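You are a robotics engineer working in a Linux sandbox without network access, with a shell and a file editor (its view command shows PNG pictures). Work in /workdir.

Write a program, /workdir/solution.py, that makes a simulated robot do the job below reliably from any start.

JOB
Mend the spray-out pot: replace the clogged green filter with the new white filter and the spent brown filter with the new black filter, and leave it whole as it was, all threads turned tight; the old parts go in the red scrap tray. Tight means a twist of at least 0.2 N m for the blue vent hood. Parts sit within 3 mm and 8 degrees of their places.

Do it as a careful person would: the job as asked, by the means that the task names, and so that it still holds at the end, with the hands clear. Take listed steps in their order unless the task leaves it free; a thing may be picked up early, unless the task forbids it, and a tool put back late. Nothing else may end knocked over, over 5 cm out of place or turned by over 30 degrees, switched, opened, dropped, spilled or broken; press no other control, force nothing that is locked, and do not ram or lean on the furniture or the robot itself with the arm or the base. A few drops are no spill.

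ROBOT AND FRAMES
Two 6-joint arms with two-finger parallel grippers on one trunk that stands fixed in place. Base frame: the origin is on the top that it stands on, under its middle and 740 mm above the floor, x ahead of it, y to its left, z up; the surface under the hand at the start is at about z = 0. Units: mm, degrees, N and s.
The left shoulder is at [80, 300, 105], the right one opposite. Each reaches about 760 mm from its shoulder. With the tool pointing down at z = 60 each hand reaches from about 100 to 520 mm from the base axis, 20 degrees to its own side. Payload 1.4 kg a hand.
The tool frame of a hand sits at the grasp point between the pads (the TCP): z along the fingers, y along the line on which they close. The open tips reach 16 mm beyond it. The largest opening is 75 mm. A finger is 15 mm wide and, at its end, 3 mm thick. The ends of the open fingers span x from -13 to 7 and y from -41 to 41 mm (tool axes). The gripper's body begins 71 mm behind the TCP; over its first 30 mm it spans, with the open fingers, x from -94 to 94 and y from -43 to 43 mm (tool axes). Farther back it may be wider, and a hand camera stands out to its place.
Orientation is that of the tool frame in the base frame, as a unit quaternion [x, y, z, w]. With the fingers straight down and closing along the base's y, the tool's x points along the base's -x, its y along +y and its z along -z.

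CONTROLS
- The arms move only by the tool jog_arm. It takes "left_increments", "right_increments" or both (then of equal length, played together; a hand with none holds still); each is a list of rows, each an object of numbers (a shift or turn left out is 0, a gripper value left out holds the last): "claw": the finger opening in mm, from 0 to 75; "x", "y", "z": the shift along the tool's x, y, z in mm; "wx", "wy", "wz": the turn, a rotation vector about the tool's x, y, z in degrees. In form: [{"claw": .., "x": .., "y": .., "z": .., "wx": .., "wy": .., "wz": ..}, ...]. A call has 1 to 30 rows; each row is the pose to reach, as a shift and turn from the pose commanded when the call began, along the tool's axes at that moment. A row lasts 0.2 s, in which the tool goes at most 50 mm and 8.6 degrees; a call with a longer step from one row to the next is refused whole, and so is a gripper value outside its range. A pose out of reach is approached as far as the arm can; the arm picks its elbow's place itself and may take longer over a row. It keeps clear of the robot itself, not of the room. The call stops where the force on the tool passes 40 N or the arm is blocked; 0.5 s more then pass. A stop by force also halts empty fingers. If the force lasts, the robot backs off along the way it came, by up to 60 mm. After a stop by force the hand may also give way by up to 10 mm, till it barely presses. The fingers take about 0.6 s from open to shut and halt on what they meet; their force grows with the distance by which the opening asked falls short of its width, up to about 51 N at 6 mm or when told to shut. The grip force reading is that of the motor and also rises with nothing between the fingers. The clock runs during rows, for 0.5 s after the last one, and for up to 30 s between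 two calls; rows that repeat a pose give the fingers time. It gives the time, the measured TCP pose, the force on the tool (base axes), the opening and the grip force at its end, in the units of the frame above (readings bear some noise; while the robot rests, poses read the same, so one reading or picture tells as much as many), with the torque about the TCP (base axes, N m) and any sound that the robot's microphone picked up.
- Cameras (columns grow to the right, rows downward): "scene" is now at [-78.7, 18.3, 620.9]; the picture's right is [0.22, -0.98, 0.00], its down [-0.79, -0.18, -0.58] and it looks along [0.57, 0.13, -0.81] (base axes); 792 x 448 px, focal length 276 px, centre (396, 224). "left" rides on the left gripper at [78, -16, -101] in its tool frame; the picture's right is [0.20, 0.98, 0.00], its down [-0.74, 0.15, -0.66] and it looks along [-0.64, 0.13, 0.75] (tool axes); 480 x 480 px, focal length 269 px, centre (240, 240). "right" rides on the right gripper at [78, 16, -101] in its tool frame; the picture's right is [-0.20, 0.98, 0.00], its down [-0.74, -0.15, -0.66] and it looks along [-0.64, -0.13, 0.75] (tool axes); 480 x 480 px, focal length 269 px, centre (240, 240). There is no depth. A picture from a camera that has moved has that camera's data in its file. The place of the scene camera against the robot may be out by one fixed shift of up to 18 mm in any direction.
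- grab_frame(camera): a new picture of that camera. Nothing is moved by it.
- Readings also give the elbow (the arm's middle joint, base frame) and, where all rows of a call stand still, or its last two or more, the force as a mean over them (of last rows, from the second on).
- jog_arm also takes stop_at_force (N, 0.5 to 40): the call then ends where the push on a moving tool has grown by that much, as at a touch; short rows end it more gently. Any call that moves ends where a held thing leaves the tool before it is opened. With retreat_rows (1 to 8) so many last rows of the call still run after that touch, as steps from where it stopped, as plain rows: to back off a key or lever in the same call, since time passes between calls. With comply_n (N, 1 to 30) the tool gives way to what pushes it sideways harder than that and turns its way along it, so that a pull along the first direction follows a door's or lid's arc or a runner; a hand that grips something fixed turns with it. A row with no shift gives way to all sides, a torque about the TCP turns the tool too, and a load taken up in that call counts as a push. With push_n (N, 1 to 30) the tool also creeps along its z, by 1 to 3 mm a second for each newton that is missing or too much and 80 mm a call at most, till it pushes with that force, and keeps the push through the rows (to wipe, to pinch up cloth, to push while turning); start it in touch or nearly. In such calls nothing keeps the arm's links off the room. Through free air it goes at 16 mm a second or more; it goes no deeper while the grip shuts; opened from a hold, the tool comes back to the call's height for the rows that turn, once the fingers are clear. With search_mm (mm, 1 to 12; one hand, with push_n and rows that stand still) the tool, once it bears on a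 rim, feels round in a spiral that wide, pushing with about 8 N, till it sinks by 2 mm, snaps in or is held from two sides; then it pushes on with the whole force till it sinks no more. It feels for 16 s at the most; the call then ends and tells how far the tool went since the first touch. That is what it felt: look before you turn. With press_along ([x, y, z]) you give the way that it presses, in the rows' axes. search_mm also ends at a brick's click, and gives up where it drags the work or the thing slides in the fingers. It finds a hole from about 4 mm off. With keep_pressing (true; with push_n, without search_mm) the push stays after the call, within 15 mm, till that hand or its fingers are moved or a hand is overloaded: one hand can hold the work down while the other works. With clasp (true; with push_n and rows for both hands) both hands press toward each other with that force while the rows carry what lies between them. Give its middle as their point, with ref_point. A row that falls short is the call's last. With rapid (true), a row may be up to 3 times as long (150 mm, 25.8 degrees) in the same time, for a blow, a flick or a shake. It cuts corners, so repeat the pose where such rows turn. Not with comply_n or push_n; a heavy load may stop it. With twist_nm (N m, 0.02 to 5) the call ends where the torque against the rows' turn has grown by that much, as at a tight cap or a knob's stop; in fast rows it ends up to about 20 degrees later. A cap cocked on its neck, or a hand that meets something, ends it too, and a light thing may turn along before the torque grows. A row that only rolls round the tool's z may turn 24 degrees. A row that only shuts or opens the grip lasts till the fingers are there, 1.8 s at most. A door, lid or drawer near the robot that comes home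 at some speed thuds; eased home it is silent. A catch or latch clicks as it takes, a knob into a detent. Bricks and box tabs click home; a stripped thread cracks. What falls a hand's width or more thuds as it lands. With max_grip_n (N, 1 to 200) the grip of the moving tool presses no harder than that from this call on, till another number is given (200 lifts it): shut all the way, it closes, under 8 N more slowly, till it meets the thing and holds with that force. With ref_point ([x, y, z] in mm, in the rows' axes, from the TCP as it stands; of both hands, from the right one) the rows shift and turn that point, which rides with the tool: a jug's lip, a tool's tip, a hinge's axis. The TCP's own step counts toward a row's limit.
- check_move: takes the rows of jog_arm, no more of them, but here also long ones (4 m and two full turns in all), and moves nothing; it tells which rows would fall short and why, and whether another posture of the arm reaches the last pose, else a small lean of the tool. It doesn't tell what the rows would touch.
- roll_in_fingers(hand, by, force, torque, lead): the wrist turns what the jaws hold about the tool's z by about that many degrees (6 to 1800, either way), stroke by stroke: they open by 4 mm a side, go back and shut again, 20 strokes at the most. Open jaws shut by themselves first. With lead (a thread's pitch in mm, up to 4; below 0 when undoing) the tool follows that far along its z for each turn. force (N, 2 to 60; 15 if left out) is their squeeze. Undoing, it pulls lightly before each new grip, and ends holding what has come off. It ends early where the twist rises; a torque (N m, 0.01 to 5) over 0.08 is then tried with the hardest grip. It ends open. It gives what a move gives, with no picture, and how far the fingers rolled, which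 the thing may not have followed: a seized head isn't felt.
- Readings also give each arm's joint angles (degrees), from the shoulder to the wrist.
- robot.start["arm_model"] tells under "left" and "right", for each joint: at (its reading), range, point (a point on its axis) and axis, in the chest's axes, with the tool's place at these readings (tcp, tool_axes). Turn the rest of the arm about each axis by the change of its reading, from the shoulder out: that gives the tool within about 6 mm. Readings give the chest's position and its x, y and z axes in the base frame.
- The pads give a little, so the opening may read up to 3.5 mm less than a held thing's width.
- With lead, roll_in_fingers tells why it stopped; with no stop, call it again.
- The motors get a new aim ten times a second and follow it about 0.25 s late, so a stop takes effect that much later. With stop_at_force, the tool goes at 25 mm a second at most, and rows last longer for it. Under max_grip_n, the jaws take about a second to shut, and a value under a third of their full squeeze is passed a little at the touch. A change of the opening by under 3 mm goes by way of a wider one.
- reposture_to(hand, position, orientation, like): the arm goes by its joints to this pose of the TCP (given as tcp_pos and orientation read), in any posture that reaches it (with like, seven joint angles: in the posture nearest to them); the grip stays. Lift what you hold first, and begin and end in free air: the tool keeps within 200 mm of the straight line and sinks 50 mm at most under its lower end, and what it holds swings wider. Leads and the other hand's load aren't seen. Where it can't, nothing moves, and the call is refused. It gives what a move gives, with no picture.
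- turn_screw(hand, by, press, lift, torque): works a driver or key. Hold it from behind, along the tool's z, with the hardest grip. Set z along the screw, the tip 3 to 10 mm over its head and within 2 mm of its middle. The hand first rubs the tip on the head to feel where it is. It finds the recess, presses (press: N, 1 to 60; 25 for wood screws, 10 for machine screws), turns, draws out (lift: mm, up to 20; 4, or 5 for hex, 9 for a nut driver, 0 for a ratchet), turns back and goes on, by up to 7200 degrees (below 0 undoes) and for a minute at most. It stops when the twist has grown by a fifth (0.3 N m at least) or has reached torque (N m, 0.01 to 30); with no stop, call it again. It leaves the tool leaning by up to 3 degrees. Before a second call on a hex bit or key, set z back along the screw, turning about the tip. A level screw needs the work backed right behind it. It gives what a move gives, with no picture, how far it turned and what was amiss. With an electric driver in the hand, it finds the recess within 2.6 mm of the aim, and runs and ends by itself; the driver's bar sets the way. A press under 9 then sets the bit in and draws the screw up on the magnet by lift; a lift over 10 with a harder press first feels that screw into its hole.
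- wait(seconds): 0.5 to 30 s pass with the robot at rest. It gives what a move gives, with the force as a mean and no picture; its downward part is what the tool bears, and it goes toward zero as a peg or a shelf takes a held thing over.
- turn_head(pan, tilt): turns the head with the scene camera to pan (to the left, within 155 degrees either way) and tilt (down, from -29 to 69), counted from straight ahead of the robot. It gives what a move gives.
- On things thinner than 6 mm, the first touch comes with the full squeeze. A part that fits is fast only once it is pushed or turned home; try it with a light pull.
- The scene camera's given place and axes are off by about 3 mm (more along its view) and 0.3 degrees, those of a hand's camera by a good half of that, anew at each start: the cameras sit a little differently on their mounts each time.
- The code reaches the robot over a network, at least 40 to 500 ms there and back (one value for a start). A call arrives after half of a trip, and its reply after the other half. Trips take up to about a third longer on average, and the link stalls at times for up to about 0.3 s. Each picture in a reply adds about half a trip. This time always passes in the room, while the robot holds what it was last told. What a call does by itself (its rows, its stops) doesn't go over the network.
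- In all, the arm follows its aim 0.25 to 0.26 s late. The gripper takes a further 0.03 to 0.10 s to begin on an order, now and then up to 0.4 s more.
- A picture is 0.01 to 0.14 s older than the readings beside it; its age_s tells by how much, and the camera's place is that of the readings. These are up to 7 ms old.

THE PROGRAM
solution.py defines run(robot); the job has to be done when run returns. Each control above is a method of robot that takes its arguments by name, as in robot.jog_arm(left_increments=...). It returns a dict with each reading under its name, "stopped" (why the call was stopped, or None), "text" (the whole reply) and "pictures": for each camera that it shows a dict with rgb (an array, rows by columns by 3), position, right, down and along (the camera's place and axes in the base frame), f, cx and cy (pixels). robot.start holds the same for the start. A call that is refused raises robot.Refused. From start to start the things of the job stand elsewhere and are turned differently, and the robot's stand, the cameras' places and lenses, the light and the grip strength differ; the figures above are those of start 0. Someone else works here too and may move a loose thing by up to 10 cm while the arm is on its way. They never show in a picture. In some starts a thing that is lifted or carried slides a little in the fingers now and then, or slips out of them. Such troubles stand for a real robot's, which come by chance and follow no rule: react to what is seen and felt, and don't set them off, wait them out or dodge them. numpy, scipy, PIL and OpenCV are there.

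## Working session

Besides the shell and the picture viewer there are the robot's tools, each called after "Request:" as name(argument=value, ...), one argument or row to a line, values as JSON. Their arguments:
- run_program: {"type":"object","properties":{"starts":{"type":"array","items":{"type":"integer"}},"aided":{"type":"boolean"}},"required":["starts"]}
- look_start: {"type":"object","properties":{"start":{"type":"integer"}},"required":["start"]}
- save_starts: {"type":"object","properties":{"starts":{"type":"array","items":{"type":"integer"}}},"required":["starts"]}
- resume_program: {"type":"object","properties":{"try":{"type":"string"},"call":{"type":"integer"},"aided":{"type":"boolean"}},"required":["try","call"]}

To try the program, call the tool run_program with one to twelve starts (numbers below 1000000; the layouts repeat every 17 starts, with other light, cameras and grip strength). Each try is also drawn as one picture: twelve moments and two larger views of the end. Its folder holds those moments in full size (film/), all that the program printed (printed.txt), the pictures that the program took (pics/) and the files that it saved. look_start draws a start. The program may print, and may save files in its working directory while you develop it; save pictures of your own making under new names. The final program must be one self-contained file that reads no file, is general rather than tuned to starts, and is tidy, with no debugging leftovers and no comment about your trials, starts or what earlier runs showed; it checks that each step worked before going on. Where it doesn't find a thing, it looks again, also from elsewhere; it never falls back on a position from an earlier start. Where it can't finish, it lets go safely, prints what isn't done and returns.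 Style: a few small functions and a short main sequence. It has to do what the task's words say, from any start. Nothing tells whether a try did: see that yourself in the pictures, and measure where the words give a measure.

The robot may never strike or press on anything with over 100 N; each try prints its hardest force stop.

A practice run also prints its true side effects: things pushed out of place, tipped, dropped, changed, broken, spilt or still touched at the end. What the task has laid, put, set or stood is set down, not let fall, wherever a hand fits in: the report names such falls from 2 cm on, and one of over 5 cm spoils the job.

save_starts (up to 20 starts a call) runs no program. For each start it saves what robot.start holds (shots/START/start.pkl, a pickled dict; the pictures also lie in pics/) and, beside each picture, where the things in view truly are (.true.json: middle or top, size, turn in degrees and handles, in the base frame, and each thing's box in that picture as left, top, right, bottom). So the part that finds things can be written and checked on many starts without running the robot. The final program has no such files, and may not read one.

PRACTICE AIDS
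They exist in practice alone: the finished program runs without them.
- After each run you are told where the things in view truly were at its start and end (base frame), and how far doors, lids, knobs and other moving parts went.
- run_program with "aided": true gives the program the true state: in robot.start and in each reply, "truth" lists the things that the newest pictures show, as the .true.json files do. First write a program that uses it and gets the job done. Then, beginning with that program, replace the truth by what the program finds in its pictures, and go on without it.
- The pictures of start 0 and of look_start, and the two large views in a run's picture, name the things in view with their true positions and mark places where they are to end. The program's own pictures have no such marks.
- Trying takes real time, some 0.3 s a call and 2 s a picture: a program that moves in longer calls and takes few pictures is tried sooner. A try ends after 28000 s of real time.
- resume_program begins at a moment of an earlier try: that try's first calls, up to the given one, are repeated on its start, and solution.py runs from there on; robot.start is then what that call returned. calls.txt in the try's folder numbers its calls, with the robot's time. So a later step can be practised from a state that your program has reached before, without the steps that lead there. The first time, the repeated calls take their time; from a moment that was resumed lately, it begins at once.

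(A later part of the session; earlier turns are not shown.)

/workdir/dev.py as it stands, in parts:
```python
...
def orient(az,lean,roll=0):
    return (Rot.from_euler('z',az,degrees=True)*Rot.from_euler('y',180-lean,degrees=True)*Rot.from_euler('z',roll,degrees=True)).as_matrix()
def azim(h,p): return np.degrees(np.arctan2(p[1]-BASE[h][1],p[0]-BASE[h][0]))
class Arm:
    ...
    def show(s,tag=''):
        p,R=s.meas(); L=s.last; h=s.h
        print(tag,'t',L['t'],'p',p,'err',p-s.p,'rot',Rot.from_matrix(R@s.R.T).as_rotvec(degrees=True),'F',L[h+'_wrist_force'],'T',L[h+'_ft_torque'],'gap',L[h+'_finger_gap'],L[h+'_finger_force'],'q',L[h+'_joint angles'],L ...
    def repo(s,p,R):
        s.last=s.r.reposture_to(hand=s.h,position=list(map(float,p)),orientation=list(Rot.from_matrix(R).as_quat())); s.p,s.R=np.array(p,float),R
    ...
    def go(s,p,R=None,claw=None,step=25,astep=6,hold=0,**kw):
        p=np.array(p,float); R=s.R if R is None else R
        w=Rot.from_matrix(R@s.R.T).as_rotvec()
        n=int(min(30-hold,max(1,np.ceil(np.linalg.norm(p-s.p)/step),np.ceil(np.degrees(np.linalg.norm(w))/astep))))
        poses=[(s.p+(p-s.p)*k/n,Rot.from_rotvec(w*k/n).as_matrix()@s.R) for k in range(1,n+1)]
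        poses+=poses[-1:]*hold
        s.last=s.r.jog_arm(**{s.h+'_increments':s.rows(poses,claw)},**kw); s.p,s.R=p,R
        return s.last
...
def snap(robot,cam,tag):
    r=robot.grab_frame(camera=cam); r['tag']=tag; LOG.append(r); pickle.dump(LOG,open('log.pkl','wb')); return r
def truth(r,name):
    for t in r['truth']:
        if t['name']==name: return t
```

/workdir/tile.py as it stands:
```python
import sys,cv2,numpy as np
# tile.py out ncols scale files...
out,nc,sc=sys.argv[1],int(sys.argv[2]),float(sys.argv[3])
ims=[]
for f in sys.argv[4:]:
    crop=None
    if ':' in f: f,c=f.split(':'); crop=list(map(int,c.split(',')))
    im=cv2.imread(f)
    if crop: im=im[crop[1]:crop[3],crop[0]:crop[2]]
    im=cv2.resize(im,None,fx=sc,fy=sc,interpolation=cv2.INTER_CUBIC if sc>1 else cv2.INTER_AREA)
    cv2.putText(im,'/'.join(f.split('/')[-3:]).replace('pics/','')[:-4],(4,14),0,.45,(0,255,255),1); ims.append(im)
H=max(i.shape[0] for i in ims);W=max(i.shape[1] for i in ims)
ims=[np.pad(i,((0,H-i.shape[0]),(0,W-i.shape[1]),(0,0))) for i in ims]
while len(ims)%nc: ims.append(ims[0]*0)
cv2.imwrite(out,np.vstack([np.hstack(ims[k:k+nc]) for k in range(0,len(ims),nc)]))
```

View /workdir/pics/z.png

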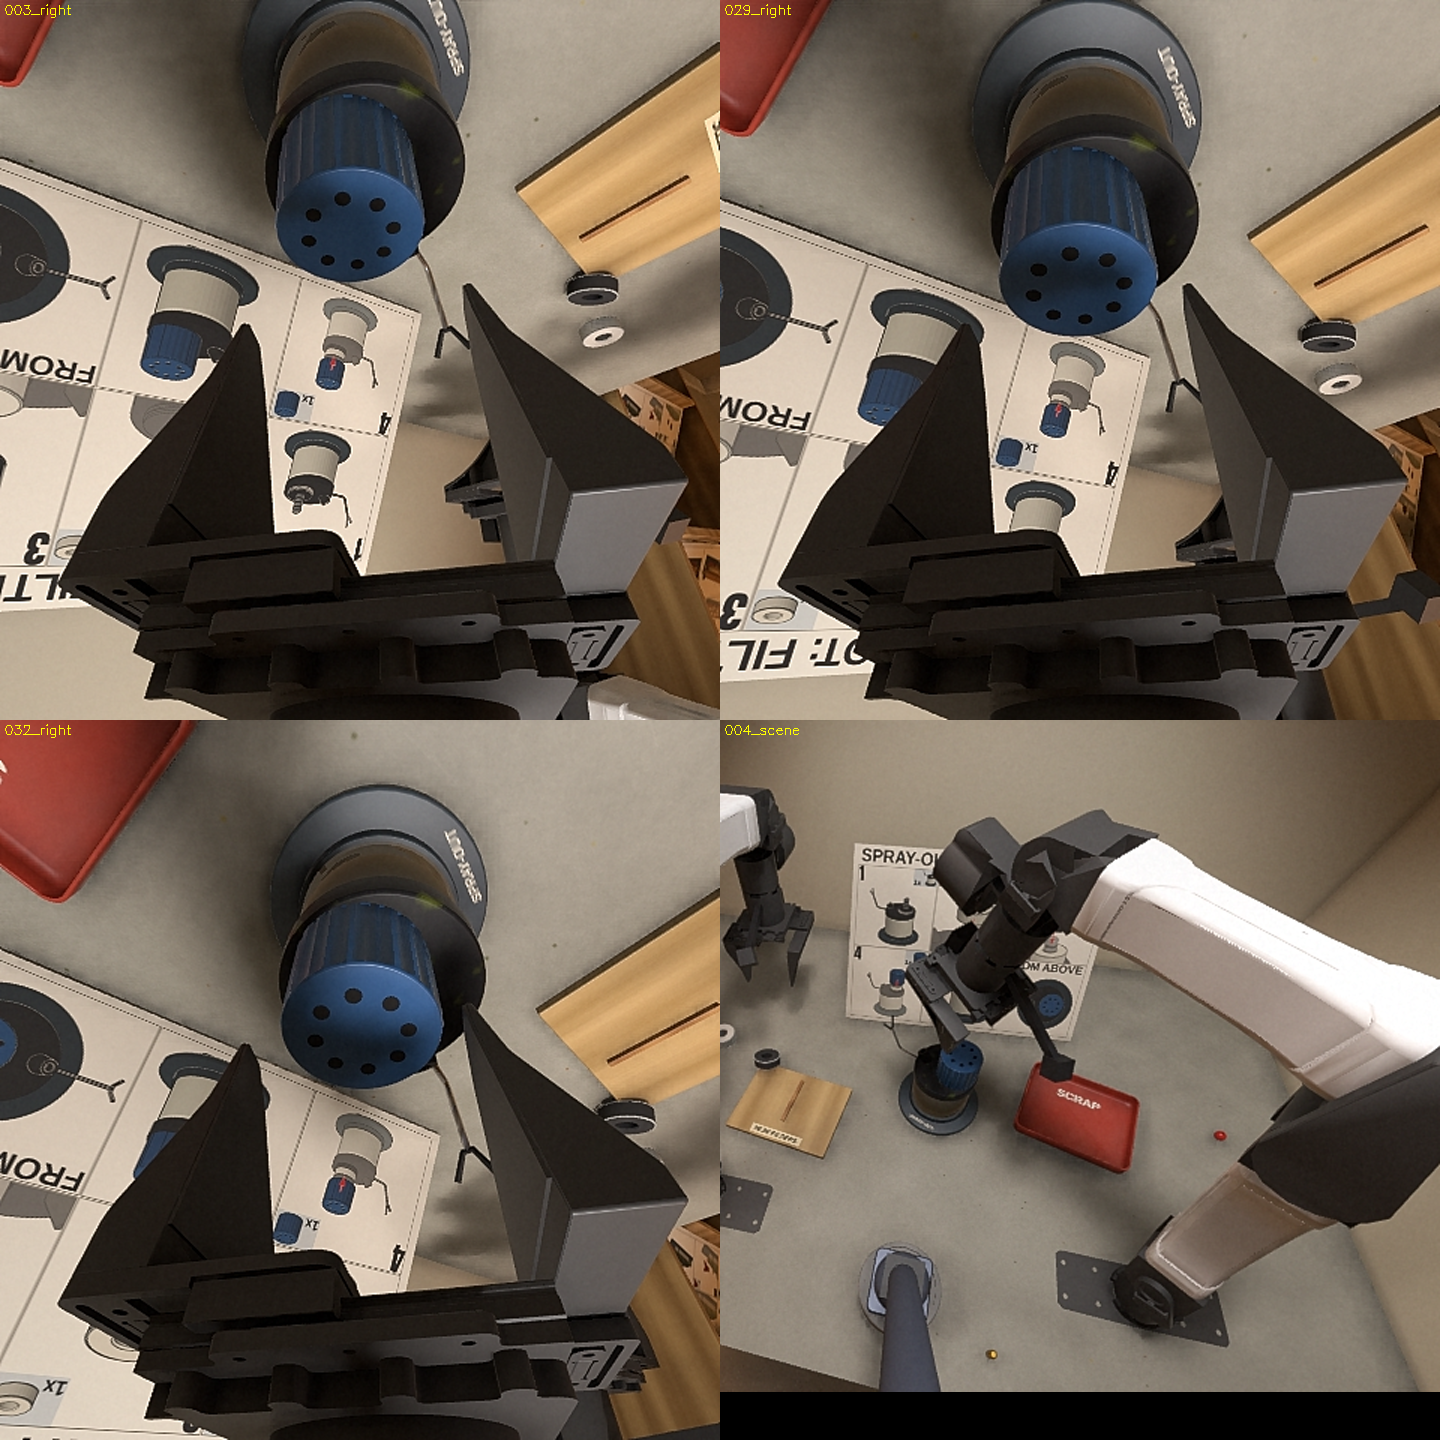

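```bash
cd /workdir; cat > solution.py <<'E'
import sys,os
sys.path.insert(0,'/workdir')
from dev import *
def run(robot):
    A=Arm(robot,'right')
    hood=np.array(truth(robot.start,'blue vent hood')['centre'])
    az=azim('right',hood); u=np.array([np.cos(np.radians(az)),np.sin(np.radians(az)),0]); v=np.cross([0,0,1],u)
    A.repo([330,-250,220],orient(20,25))
    def view(dr,dt,z,lean,daz=0,tag=''):
        A.go(np.r_[hood[:2],z]+dr*u+dt*v,orient(az+daz,lean),hold=1); A.show(tag)
        r=snap(robot,'right',tag); r['read']=A.last
    view(0,0,200,20)
    view(0,0,170,20)
    view(-30,0,170,20)
    view(0,30,170,20)
    view(0,-30,170,20)
    view(20,0,170,20)
    view(0,0,170,20)
    view(0,0,170,10)
    view(0,0,170,30)
    view(0,0,170,20,30)
    view(0,0,170,20,-30)
    view(0,0,170,20,-55)
    view(0,0,170,20,55)
    view(0,0,170,20)
    view(-60,0,170,45)
    view(0,0,200,20)
    for c in (60,45,30,0):
        A.go(A.p,claw=c,hold=4); A.show(); r=snap(robot,'right','claw%d'%c); r['read']=A.last
    snap(robot,'scene','end')
E
```

```text
(no output)
```

Request:
run_program(
  starts=[0,17,1],
  aided=true,
)

```text
start 0: the program ran to its end; ended at 40 s after 42 calls; force stops 0; side effects: none; picture: runs/003_start0/film.png
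truly, at the start (base frame, mm): spray-out pot middle [298.0, 1.0, 71.0], turned -112.0 degrees; white filter middle [339.0, 387.0, 8.0], turned -113.0 degrees; black filter middle [302.0, 286.0, 15.0], turned -75.0 degrees; blue vent hood middle [283.0, -34.0, 121.0], turned -112.0 degrees; scrap tray top [307.0, -239.0, 4.0], turned -105.0 degrees; red scrap tray middle [307.0, -239.0, 11.0], turned -105.0 degrees; red bead middle [318.0, -458.0, 7.0], turned -89.0 degrees; filter board middle [224.0, 218.0, 7.0], turned -97.0 degrees; spray-out pot leaflet middle [545.0, -26.0, 133.0], turned -86.0 degrees
truly, at the end (base frame, mm): spray-out pot middle [298.0, 1.0, 71.0], turned -112.0 degrees; white filter middle [339.0, 387.0, 8.0], turned -113.0 degrees; black filter middle [302.0, 286.0, 15.0], turned -75.0 degrees; blue vent hood middle [283.0, -34.0, 121.0], turned -112.0 degrees; scrap tray top [307.0, -239.0, 4.0], turned -105.0 degrees; filter board middle [224.0, 218.0, 7.0], turned -97.0 degrees; spray-out pot leaflet middle [545.0, -26.0, 133.0], turned -86.0 degrees; red scrap tray middle [307.0, -239.0, 11.0], turned -105.0 degrees; brass key peg middle [-42.0, -118.0, 11.0], turned -89.0 degrees
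, 0.0, 0.05] gap 74.9 0.1 q [50.0, 12.7, 0.0, 80.0, 67.1, 89.7, -0.5] None
 t 11.5 p [282.6 -33.7 169.2] err [-0.4  0.3 -0.8] rot [-0.2  0.4  0.6] F [2.4, 3.2, 1.4] T [-0.01, 0.06, 0.02] gap 74.9 0.0 q [50.0, 8.6, 0.0, 85.1, 66.7, 89.7, -0.5] None
 t 12.8 p [283.4 -33.9 170.6] err [0.4 0.1 0.6] rot [ 0.3 -0.   0.1] F [-2.3, -3.3, -3.5] T [0.02, 0.02, -0.01] gap 74.9 0.1 q [49.9, 18.3, 0.0, 71.9, 79.6, 89.8, -0.2] None
 t 14.5 p [282.1 -33.6 169.4] err [-0.9  0.4 -0.6] rot [-0.3  0.3  0. ] F [2.1, 0.8, 0.6] T [0.01, 0.02, -0.06] gap 74.9 0.0 q [50.1, -0.9, 0.0, 97.6, 53.7, 90.0, 0.1] None
 t 16.6 p [283.4 -33.7 169.9] err [ 0.4  0.3 -0.1] rot [ 0.2 -0.3 -0.1] F [-3.1, -2.2, -2.3] T [-0.02, -0.04, -0.04] gap 74.9 0.1 q [48.8, 9.4, 0.0, 83.8, 69.2, 80.0, -29.6] None
 t 19.4 p [283.1 -33.7 170.2] err [0.1 0.3 0.2] rot [ 0.4 -0.1  0.3] F [1.3, 0.0, 0.1] T [0.05, 0.0, 0.01] gap 74.9 0.0 q [51.2, 9.3, 0.0, 83.9, 69.1, 99.9, 29.5] None
 t 21.3 p [282.7 -33.1 170.3] err [-0.3  0.9  0.3] rot [ 0.3 -0.1  0.4] F [-1.5, -3.6, -2.4] T [0.06, 0.0, 0.02] gap 74.9 0.1 q [52.2, 12.2, 0.0, 79.9, 76.3, 106.4, 55.1] None
 t 26.0 p [283.6 -33.9 170.1] err [0.6 0.1 0.1] rot [-0.1 -0.5 -0.2] F [-3.2, -2.4, -3.2] T [0.02, -0.01, 0.0] gap 74.9 0.0 q [48.0, 12.2, 0.0, 79.9, 76.3, 73.8, -55.2] None
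 t 28.9 p [282.2 -34.2 169.6] err [-0.8 -0.2 -0.4] rot [-0.1  0.2  0.2] F [1.9, 2.5, 1.6] T [0.0, 0.03, 0.03] gap 74.9 0.0 q [50.1, 8.3, 0.0, 85.4, 66.4, 89.9, -0.1] None
 t 30.8 p [244.1 -81.  168.9] err [-0.4 -1.  -1.1] rot [-0.3  0.4 -0.3] F [0.3, 2.1, 2.3] T [-0.03, 0.02, -0.03] gap 74.9 0.0 q [49.9, -27.3, 0.0, 123.8, 39.0, 90.1, 0.2] None
 t 32.6 p [283.7 -34.  199.9] err [ 0.7  0.  -0.1] rot [ 0.2 -0.1  0.2] F [-2.7, -3.6, -3.9] T [0.04, -0.05, 0.02] gap 74.9 0.1 q [49.9, 9.8, 0.0, 76.5, 73.5, 89.9, -0.3] None
 t 34.5 p [283.7 -33.9 200.1] err [0.7 0.1 0.1] rot [ 0.3 -0.1  0.3] F [1.1, -0.1, 0.0] T [-0.02, 0.01, 0.0] gap 60.1 0.2 q [49.9, 9.8, 0.0, 76.5, 73.5, 89.8, -0.3] None
 t 36.4 p [283.4 -33.7 200.1] err [0.4 0.3 0.1] rot [ 0.3 -0.1 -0. ] F [-1.1, 0.2, 0.2] T [-0.01, 0.02, 0.06] gap 45.0 0.1 q [49.9, 9.8, 0.0, 76.5, 73.5, 89.9, 0.0] None
 t 38.2 p [283.3 -34.  200.4] err [0.3 0.  0.4] rot [ 0.1 -0.1 -0. ] F [-1.6, -2.9, -2.8] T [0.04, 0.01, -0.01] gap 29.9 0.0 q [50.0, 9.9, 0.0, 76.3, 73.7, 90.0, 0.0] None
 t 40.1 p [283.2 -34.3 199.5] err [ 0.2 -0.3 -0.5] rot [ 0.1 -0.  -0. ] F [1.3, 0.6, 1.5] T [0.01, -0.02, -0.03] gap 0.0 39.5 q [50.0, 9.8, 0.0, 76.5, 73.6, 90.0, 0.0] None

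start 17: the program ran to its end; ended at 47 s after 42 calls; force stops 0; side effects: none; picture: runs/003_start17/film.png
truly, at the start (base frame, mm): spray-out pot middle [298.0, 1.0, 71.0], turned -112.0 degrees; white filter middle [339.0, 387.0, 8.0], turned -113.0 degrees; black filter middle [302.0, 286.0, 15.0], turned -75.0 degrees; blue vent hood middle [283.0, -34.0, 121.0], turned -112.0 degrees; scrap tray top [307.0, -239.0, 4.0], turned -105.0 degrees; red scrap tray middle [307.0, -239.0, 11.0], turned -105.0 degrees; red bead middle [318.0, -458.0, 7.0], turned -89.0 degrees; filter board middle [224.0, 218.0, 7.0], turned -97.0 degrees; spray-out pot leaflet middle [545.0, -26.0, 133.0], turned -86.0 degrees
truly, at the end (base frame, mm): spray-out pot middle [298.0, 1.0, 71.0], turned -112.0 degrees; white filter middle [339.0, 387.0, 8.0], turned -113.0 degrees; black filter middle [302.0, 286.0, 15.0], turned -75.0 degrees; blue vent hood middle [283.0, -34.0, 121.0], turned -112.0 degrees; scrap tray top [307.0, -239.0, 4.0], turned -105.0 degrees; filter board middle [224.0, 218.0, 7.0], turned -97.0 degrees; spray-out pot leaflet middle [545.0, -26.0, 133.0], turned -86.0 degrees; red scrap tray middle [307.0, -239.0, 11.0], turned -105.0 degrees; brass key peg middle [-42.0, -118.0, 11.0], turned -89.0 degrees
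, 0.12] gap 74.9 0.1 q [50.0, 12.9, 0.0, 79.7, 67.2, 89.6, -0.2] None
 t 13.6 p [282.6 -33.7 169.8] err [-0.4  0.3 -0.2] rot [-0.1  0.5  0.4] F [1.9, 2.8, 1.1] T [-0.01, 0.04, 0.03] gap 74.9 0.0 q [50.0, 8.7, 0.0, 84.8, 66.9, 89.6, -0.2] None
 t 15.2 p [282.8 -33.9 170.7] err [-0.2  0.1  0.7] rot [ 0.4 -0.1  0.1] F [-3.2, -3.6, -3.1] T [0.09, 0.0, 0.01] gap 74.9 0.1 q [50.0, 18.1, 0.0, 72.1, 79.5, 89.7, -0.1] None
 t 17.2 p [282.7 -34.1 169.7] err [-0.3 -0.1 -0.3] rot [-0.   0.3 -0.1] F [2.1, 2.2, 1.6] T [-0.01, 0.01, 0.01] gap 74.9 0.1 q [50.0, -1.0, 0.0, 97.6, 53.6, 89.8, 0.1] None
 t 19.6 p [283.7 -34.4 170.1] err [ 0.7 -0.4  0.1] rot [ 0.2 -0.4 -0.5] F [-1.3, -2.8, -2.4] T [0.01, -0.04, -0.02] gap 74.9 0.1 q [48.7, 9.2, 0.0, 84.1, 69.0, 80.1, -29.4] None
 t 22.8 p [282.9 -33.7 170.2] err [-0.1  0.3  0.2] rot [0.1 0.1 0.4] F [-1.2, -3.3, -0.9] T [0.01, 0.04, 0.03] gap 74.9 0.0 q [51.3, 9.5, 0.0, 83.6, 69.5, 99.9, 29.4] None
 t 25.0 p [283.2 -33.2 170.2] err [0.2 0.8 0.2] rot [0.3 0.  0.1] F [1.1, -0.1, 1.0] T [-0.03, 0.02, 0.04] gap 74.9 0.0 q [52.1, 12.5, 0.0, 79.5, 76.6, 106.4, 55.3] None
 t 30.0 p [283.7 -33.9 170.5] err [0.7 0.1 0.5] rot [ 0.1 -0.2 -0.3] F [-2.4, -1.2, -1.4] T [-0.01, -0.04, -0.08] gap 74.9 0.1 q [47.8, 12.5, 0.0, 79.5, 76.6, 73.4, -55.3] None
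 t 33.2 p [282.8 -34.1 169.9] err [-0.2 -0.1 -0.1] rot [-0.1 -0.   0.3] F [0.1, -3.1, -2.1] T [-0.01, 0.0, 0.05] gap 74.9 0.1 q [50.1, 8.3, 0.0, 85.3, 66.6, 90.0, -0.3] None
 t 35.4 p [244.4 -80.9 169.6] err [-0.1 -0.9 -0.4] rot [-0.5  0.3 -0.1] F [0.0, 1.7, 1.4] T [0.0, 0.04, 0.0] gap 74.9 0.0 q [49.9, -27.3, 0.0, 123.7, 39.0, 90.0, -0.1] None
 t 37.6 p [283.1 -34.  200.6] err [0.1 0.  0.6] rot [ 0.3 -0.2  0.1] F [0.9, 0.2, 0.6] T [-0.03, 0.0, -0.01] gap 74.9 0.1 q [50.0, 9.8, 0.0, 76.5, 73.5, 90.0, -0.1] None
 t 39.8 p [283.2 -34.1 200.7] err [ 0.2 -0.1  0.7] rot [ 0.3 -0.2  0.1] F [0.0, 0.5, -0.4] T [-0.03, -0.01, 0.0] gap 60.2 0.1 q [50.0, 9.8, 0.0, 76.5, 73.5, 90.0, -0.1] None
 t 42.0 p [283.1 -34.2 199.6] err [ 0.1 -0.2 -0.4] rot [ 0.1 -0.1  0.1] F [0.8, 0.2, 1.2] T [-0.01, 0.01, 0.03] gap 45.1 0.0 q [50.0, 9.8, 0.0, 76.7, 73.4, 90.0, -0.1] None
 t 44.2 p [283.2 -34.1 200.4] err [ 0.2 -0.1  0.4] rot [ 0.1 -0.2  0.1] F [-0.6, -1.6, -1.1] T [0.03, 0.0, -0.02] gap 30.1 0.0 q [50.0, 9.8, 0.0, 76.5, 73.5, 90.0, -0.1] None
 t 46.5 p [283.2 -34.1 200.4] err [ 0.2 -0.1  0.4] rot [ 0.1 -0.2  0.1] F [0.7, 0.0, -0.2] T [0.01, 0.0, -0.02] gap 0.0 39.1 q [50.0, 9.8, 0.0, 76.5, 73.5, 90.0, -0.1] None

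start 1: the program ran to its end; ended at 57 s after 42 calls; force stops 0; side effects: none; picture: runs/003_start1/film.png
truly, at the start (base frame, mm): spray-out pot middle [317.0, 22.0, 71.0], turned -51.0 degrees; white filter middle [408.0, 273.0, 8.0], turned 105.0 degrees; black filter middle [368.0, 372.0, 8.0], turned 111.0 degrees; blue vent hood middle [341.0, -6.0, 121.0], turned -51.0 degrees; scrap tray top [286.0, -233.0, 4.0], turned -107.0 degrees; red scrap tray middle [286.0, -233.0, 11.0], turned -107.0 degrees; filter board middle [282.0, 234.0, 7.0], turned -90.0 degrees; red bead middle [318.0, -458.0, 7.0], turned -89.0 degrees; spray-out pot leaflet middle [548.0, 23.0, 133.0], turned -90.0 degrees
truly, at the end (base frame, mm): spray-out pot middle [317.0, 22.0, 71.0], turned -51.0 degrees; white filter middle [408.0, 273.0, 8.0], turned 105.0 degrees; black filter middle [368.0, 372.0, 8.0], turned 111.0 degrees; blue vent hood middle [341.0, -6.0, 121.0], turned -51.0 degrees; scrap tray top [286.0, -233.0, 4.0], turned -107.0 degrees; filter board middle [282.0, 234.0, 7.0], turned -90.0 degrees; spray-out pot leaflet middle [548.0, 23.0, 133.0], turned -90.0 degrees; red scrap tray middle [286.0, -233.0, 11.0], turned -107.0 degrees
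 [0.01, 0.0, 0.03] gap 75.1 0.0 q [46.4, 28.1, 0.0, 58.9, 72.8, 89.8, -0.1] None
 t 16.6 p [338.7  -5.7 167.6] err [-2.3  0.3 -2.4] rot [-0.3  0.4  0.2] F [4.0, 4.0, 2.6] T [-0.01, 0.03, 0.05] gap 75.1 0.0 q [46.5, 22.6, 0.0, 67.4, 70.5, 89.9, 0.0] None
 t 18.7 p [340.1  -5.3 169.9] err [-0.9  0.7 -0.1] rot [ 0.5 -0.4  0.2] F [-2.8, -3.6, -1.6] T [0.03, -0.01, 0.02] gap 75.1 0.1 q [46.4, 34.8, 0.0, 47.5, 87.1, 89.8, -0.1] None
 t 21.2 p [340.2  -6.4 169.3] err [-0.8 -0.4 -0.7] rot [-0.3  0.4  0. ] F [2.7, 2.2, 3.0] T [-0.04, 0.03, 0.01] gap 75.1 0.1 q [46.3, 12.3, 0.0, 83.0, 55.2, 90.0, 0.1] None
 t 24.0 p [341.8  -6.1 171.6] err [ 0.8 -0.1  1.6] rot [ 0.  -0.2 -0.3] F [-3.0, -3.3, -1.8] T [0.0, -0.05, -0.07] gap 75.1 0.0 q [45.1, 24.1, 0.0, 64.2, 74.2, 80.0, -29.3] None
 t 27.9 p [339.7  -5.3 169.4] err [-1.3  0.7 -0.6] rot [ 0.1 -0.   0.4] F [3.6, 3.6, 1.2] T [-0.08, 0.04, 0.04] gap 75.1 0.0 q [47.5, 23.8, 0.0, 65.1, 73.7, 100.0, 29.3] None
 t 30.6 p [340.3  -5.2 170.3] err [-0.7  0.8  0.3] rot [0.3 0.1 0. ] F [0.7, 0.5, 1.1] T [0.0, 0.04, 0.0] gap 75.1 0.2 q [48.2, 27.6, 0.0, 58.7, 82.2, 106.4, 55.2] None
 t 36.1 p [341.1  -6.3 169.7] err [ 0.1 -0.3 -0.3] rot [-0.1 -0.2 -0.4] F [2.1, 2.7, 1.4] T [-0.06, 0.02, -0.02] gap 75.1 0.2 q [44.5, 27.5, 0.0, 59.1, 82.0, 73.7, -54.8] None
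 t 39.8 p [339.4  -6.6 168.2] err [-1.6 -0.6 -1.8] rot [-0.3  0.   0.2] F [3.5, 3.5, 2.2] T [-0.01, 0.02, -0.03] gap 75.1 0.1 q [46.4, 22.4, 0.0, 67.6, 70.3, 90.1, -0.2] None
 t 42.5 p [298.5 -50.  168.8] err [-1.  -0.6 -1.2] rot [-0.6  0.3 -0.1] F [0.8, 0.0, 0.5] T [0.02, 0.0, -0.01] gap 75.1 0.1 q [46.5, -13.9, 0.0, 115.4, 34.1, 90.3, 0.1] None
 t 45.2 p [340.9  -5.8 201. ] err [-0.1  0.2  1. ] rot [ 0.3 -0.3  0.3] F [-3.5, -4.2, -4.1] T [0.02, 0.01, 0.03] gap 75.1 0.0 q [46.3, 25.0, 0.0, 56.1, 78.5, 89.9, -0.3] None
 t 47.9 p [341.2  -6.  200.9] err [0.2 0.  0.9] rot [0.1 0.1 0. ] F [0.2, 0.5, 0.1] T [-0.03, 0.03, -0.01] gap 59.9 0.1 q [46.2, 25.5, 0.0, 55.4, 79.1, 89.8, -0.1] None
 t 50.8 p [341.2  -6.  200.9] err [0.2 0.  0.9] rot [0.1 0.1 0. ] F [0.5, 1.0, 1.1] T [0.01, -0.01, 0.01] gap 45.0 0.1 q [46.2, 25.4, 0.0, 55.4, 79.1, 89.8, -0.1] None
 t 53.3 p [341.2  -6.  200.9] err [0.2 0.  0.9] rot [0.1 0.1 0. ] F [0.5, 1.0, 0.4] T [0.0, 0.04, 0.0] gap 30.1 0.1 q [46.2, 25.4, 0.0, 55.4, 79.1, 89.8, -0.1] None
 t 56.0 p [341.2  -6.  200.9] err [0.2 0.  0.9] rot [0.1 0.1 0. ] F [0.7, 0.1, -0.1] T [-0.02, -0.01, -0.01] gap 0.0 42.6 q [46.2, 25.4, 0.0, 55.4, 79.1, 89.8, -0.1] None
```

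```bash
cd /workdir; cat > vis0.py <<'E'
import numpy as np,cv2
from scipy.spatial.transform import Rotation as Rot
from scipy.optimize import least_squares
from scipy import ndimage as ndi
def camR(pic):
    R=np.array([pic['right'],pic['down'],pic['along']],float).T
    u,_,vt=np.linalg.svd(R); return u@vt
def proj(pic,P):
    c=(np.atleast_2d(P)-pic['position'])@camR(pic)
    return c[:,:2]/c[:,2:]*pic['f']+[pic['cx']-.5,pic['cy']-.5]
def rays(pic,uv):
    uv=np.atleast_2d(uv); d=np.c_[(uv-[pic['cx']-.5,pic['cy']-.5])/pic['f'],np.ones(len(uv))]
    return d@camR(pic).T
def holes(pic):
    im=pic['rgb'].astype(float); r,g,b=im[...,0],im[...,1],im[...,2]
    blue=(b-r>0.3*b+4)
    lab,n=ndi.label(blue); k=1+np.argmax(np.bincount(lab.ravel())[1:]); m=lab==k
    hl,n=ndi.label(ndi.binary_fill_holes(m)&~m)
    out=[]
    v=b-r
    for j in range(1,n+1):
        h=hl==j
        if h.sum()<12: continue
        big=ndi.binary_dilation(h,iterations=2); ring=ndi.binary_dilation(big,iterations=2)&~big
        bg=np.median(b[ring]); fg=np.percentile(b[h],30)
        w=np.clip((bg-b)/(bg-fg),0,1)*big; w[w<.15]=0
        y,x=ndi.center_of_mass(w); out.append((x,y,w.sum()))
    return np.array(out)
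E
python3 - <<'E'
from vis0 import *
import pickle
np.set_printoptions(precision=2,suppress=True,linewidth=200)
for run,hood in (('003_start0',[283,-34,144]),('003_start17',[283,-34,144]),('003_start1',[341,-6,144])):
    L=pickle.load(open(f'runs/{run}/log.pkl','rb')); print(run)
    for r in L[:17]:
        pic=r['pictures']['right']; H=holes(pic)
        if len(H)!=8: print(len(H)); continue
        uv=H[:,:2]; c=uv.mean(0); uv=uv[np.argsort(-np.arctan2(uv[:,1]-c[1],uv[:,0]-c[0]))]
        d=rays(pic,uv); P=pic['position']+d*((144-pic['position'][2])/d[:,2:])
        c=P.mean(0); a0=np.arctan2(P[0,1]-c[1],P[0,0]-c[0])
        RH=18
        def model(x):
            a=x[5]+np.arange(8)*np.pi/4
            return x[:3]+Rot.from_rotvec([x[3],x[4],0]).apply(np.c_[RH*np.cos(a),RH*np.sin(a),0*a])
        s=least_squares(lambda x:(proj(pic,model(x))-uv).ravel(),np.r_[c,0,0,a0])
        x=s.x
        Rt=Rot.from_quat(r['read']['right_orientation']).as_matrix(); p=np.array(r['read']['right_tcp_pos'])
        print('pos-truth',x[:3]-hood,'tilt',np.degrees(x[3:5]),'yaw',round(np.degrees(x[5])%45,1),'rms %.2f'%np.sqrt(np.mean(s.fun**2)),'dist %.0f'%np.linalg.norm(x[:3]-pic['position']),'cam',Rt.T@(pic['position']-p),pic['f'])
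E
```

```text
003_start0
9
4
10
2
pos-truth [-4.19 -6.6   7.56] tilt [-13.03 -24.15] yaw 8.7 rms 9.07 dist 133 cam [  77.95   16.29 -100.74] 269.2
6
4
pos-truth [ 22.56  35.94 -62.33] tilt [55.8  12.88] yaw 20.7 rms 11.00 dist 221 cam [  77.91   16.3  -100.76] 269.2
6
pos-truth [ 6.35 14.34 -2.68] tilt [ 2.34 -0.3 ] yaw 2.8 rms 0.09 dist 157 cam [  77.79   16.51 -101.01] 269.2
5
pos-truth [-17.82   5.99   0.83] tilt [ 38.46 -79.77] yaw 37.1 rms 9.48 dist 131 cam [  78.27   16.   -101.15] 269.2
5
4
5
9
9
003_start17
9
4
9
2
7
4
5
7
5
pos-truth [ 2.64 14.63 -5.04] tilt [ 2.35 -0.07] yaw 2.6 rms 0.12 dist 158 cam [  77.4    16.68 -100.49] 269.2
4
9
1
5
1
7
7
003_start1
6
5
pos-truth [ 263.69 -143.16 -164.49] tilt [-13.14 -48.25] yaw 14.1 rms 0.09 dist 455 cam [  77.31   15.78 -100.71] 269.2
0
5
pos-truth [ -4.07  14.29 -19.68] tilt [-17.24 -42.47] yaw 15.4 rms 14.48 dist 148 cam [  77.86   15.51 -100.78] 269.2
3
5
0
3
3
1
0
4
6
7
4/workdir/vis0.py:26: RuntimeWarning: divide by zero encountered in divide
  w=np.clip((bg-b)/(bg-fg),0,1)*big; w[w<.15]=0
/workdir/vis0.py:26: RuntimeWarning: invalid value encountered in divide
  w=np.clip((bg-b)/(bg-fg),0,1)*big; w[w<.15]=0
```

```bash
cd /workdir; python3 tile.py pics/z.png 3 1 runs/003_start0/pics/005_right.png runs/003_start17/pics/005_right.png runs/003_start1/pics/005_right.png runs/003_start0/pics/031_right.png runs/003_start17/pics/037_right.png runs/003_start1/pics/041_right.png; python3 - <<'E'
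import cv2,numpy as np
np.set_printoptions(linewidth=250)
for f in ('003_start0','003_start1'):
    im=cv2.imread(f'runs/{f}/pics/005_right.png')[:,:,::-1]
    print(im[175,170:310:6].T)
E
```

```text
[ WARN:0@0.019] global loadsave.cpp:275 findDecoder imread_('runs/003_start0/pics/005_right.png'): can't open/read file: check file path/integrity
Traceback (most recent call last):
  File "/workdir/tile.py", line 10, in <module>
    im=cv2.resize(im,None,fx=sc,fy=sc,interpolation=cv2.INTER_CUBIC if sc>1 else cv2.INTER_AREA)
cv2.error: OpenCV(4.12.0) /io/opencv/modules/imgproc/src/resize.cpp:4208: error: (-215:Assertion failed) !ssize.empty() in function 'resize'

[ WARN:0@0.012] global loadsave.cpp:275 findDecoder imread_('runs/003_start0/pics/005_right.png'): can't open/read file: check file path/integrity
Traceback (most recent call last):
  File "<stdin>", line 4, in <module>
TypeError: 'NoneType' object is not subscriptable
```

View /workdir/pics/z.png

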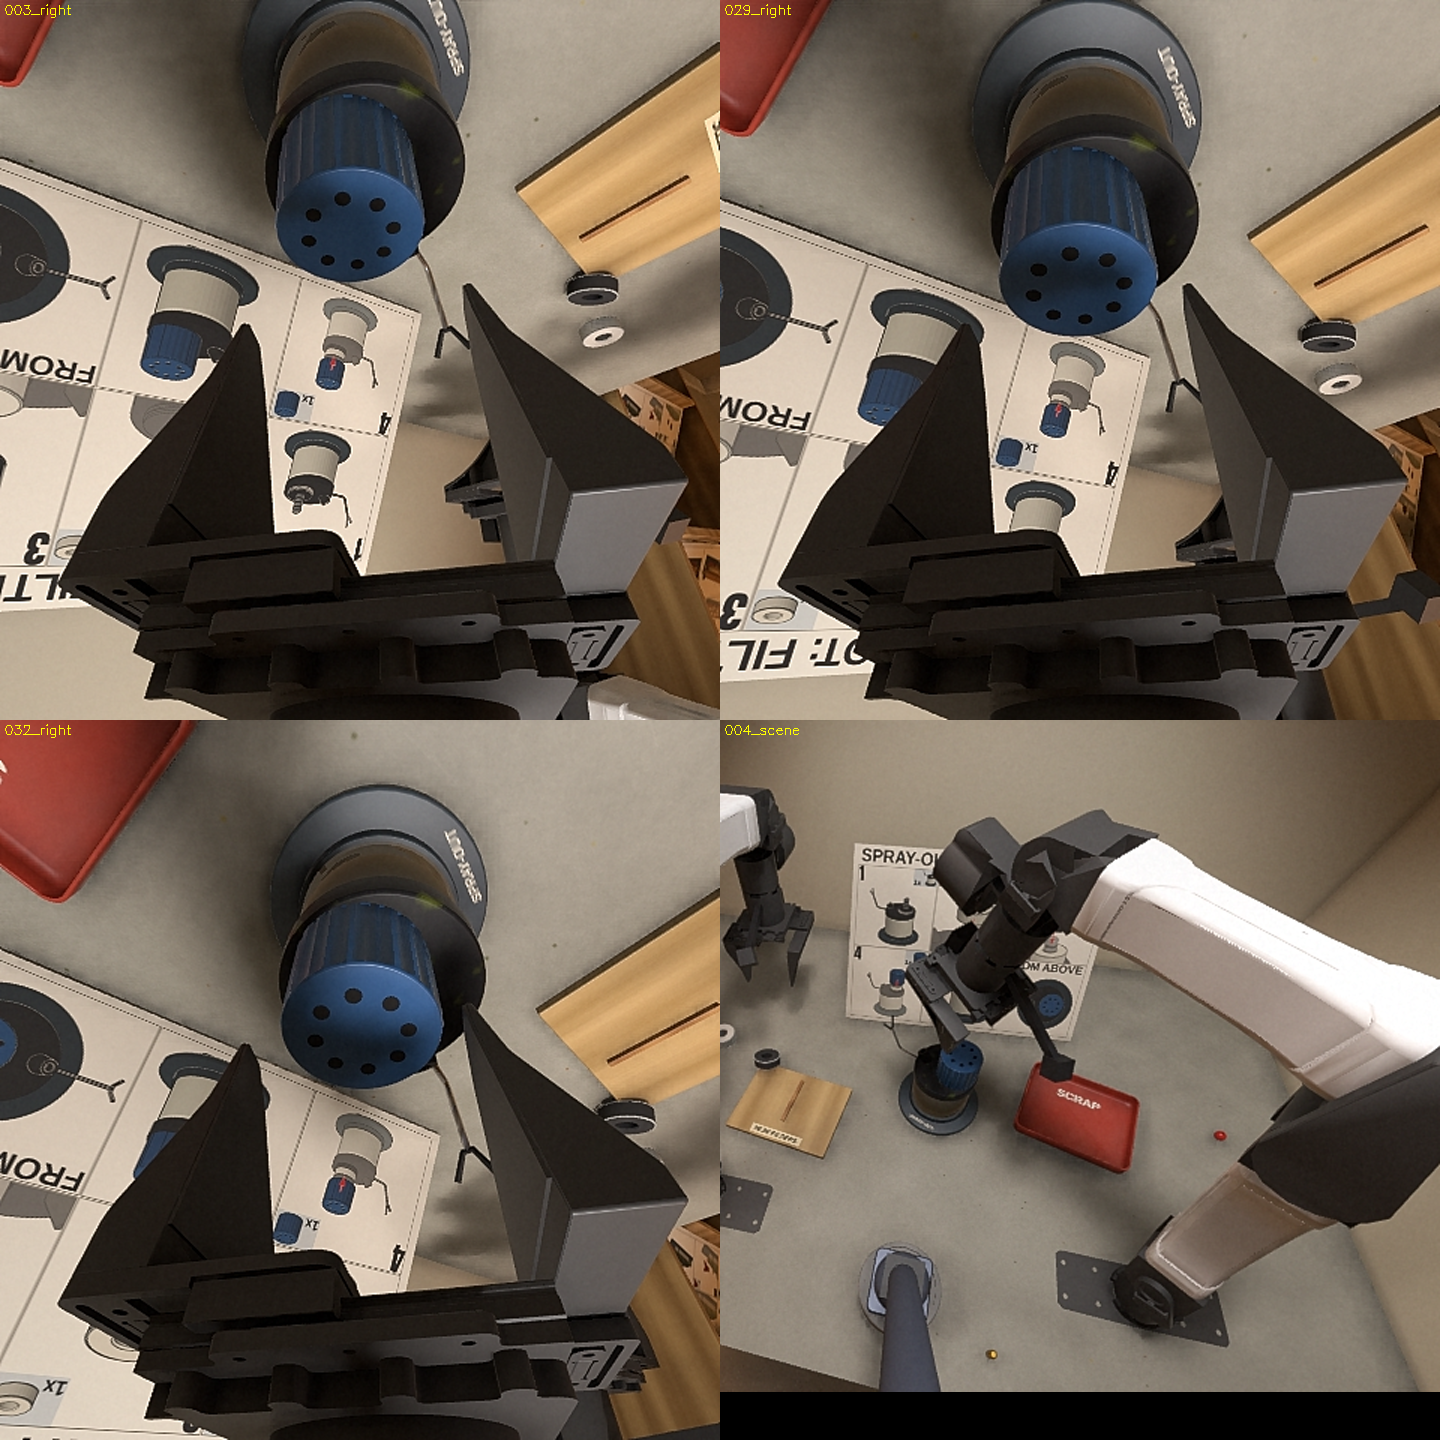

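```bash
cd /workdir; ls runs/003_start0/pics | grep png | tr '\n' ' '; python3 - <<'E'
import cv2,numpy as np,pickle
np.set_printoptions(linewidth=250)
rows=[]
for f in ('003_start0','003_start17','003_start1'):
    L=pickle.load(open(f'runs/{f}/log.pkl','rb'))
    im=L[1]['pictures']['right']['rgb']
    print(im[175,170:310:6].T)
    rows.append(np.hstack([L[k]['pictures']['right']['rgb'][40:330,100:400,::-1] for k in (1,8,11,18,19)]))
cv2.imwrite('pics/z.png',np.vstack(rows))
E
```

```text
000_left.png 000_right.png 000_scene.png 003_right.png 006_right.png 008_right.png 010_right.png 012_right.png 015_right.png 017_right.png 019_right.png 021_right.png 024_right.png 026_right.png 028_right.png 031_right.png 033_right.png 035_right.png 038_right.png 040_right.png 042_right.png 045_right.png 047_right.png 048_scene.png [[113 110 122  73  28  26  23  23  26  25   9   5  24  23  26  31  27  32  38  47   0  10  15 164]
 [104 103 114  73  31  30  27  29  30  31   7   5  33  31  34  40  39  49  58  65   1   9  11 153]
 [ 93  91 106  78  37  35  33  34  36  39   4   4  43  41  43  53  57  71  84  93   4   7  10 135]]
[[108 105 104  95  25  24  24  24  24  22  22  21  24  21  21   8   7  21  25  32  36  48  12 155]
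 [100  97  96  89  28  27  26  27  27  26  26  23  27  25  25   7   5  28  38  50  58  54   8 146]
 [ 90  87  86  82  32  31  31  32  33  30  31  26  32  31  31   6   4  39  55  74  86  67   6 131]]
[[ 24  24  24  21 107  45  25  30  29  30  30  11  34  32  31  19  23  37  37  40  42  44  49  21]
 [ 19  20  19  14  88  43  29  34  35  36  37  10  40  41  42  15  17  52  51  56  58  62  44  10]
 [ 16  17  17  11  75  45  35  44  44  47  48  14  50  56  58  16  14  74  74  80  84  86  45   4]]
```

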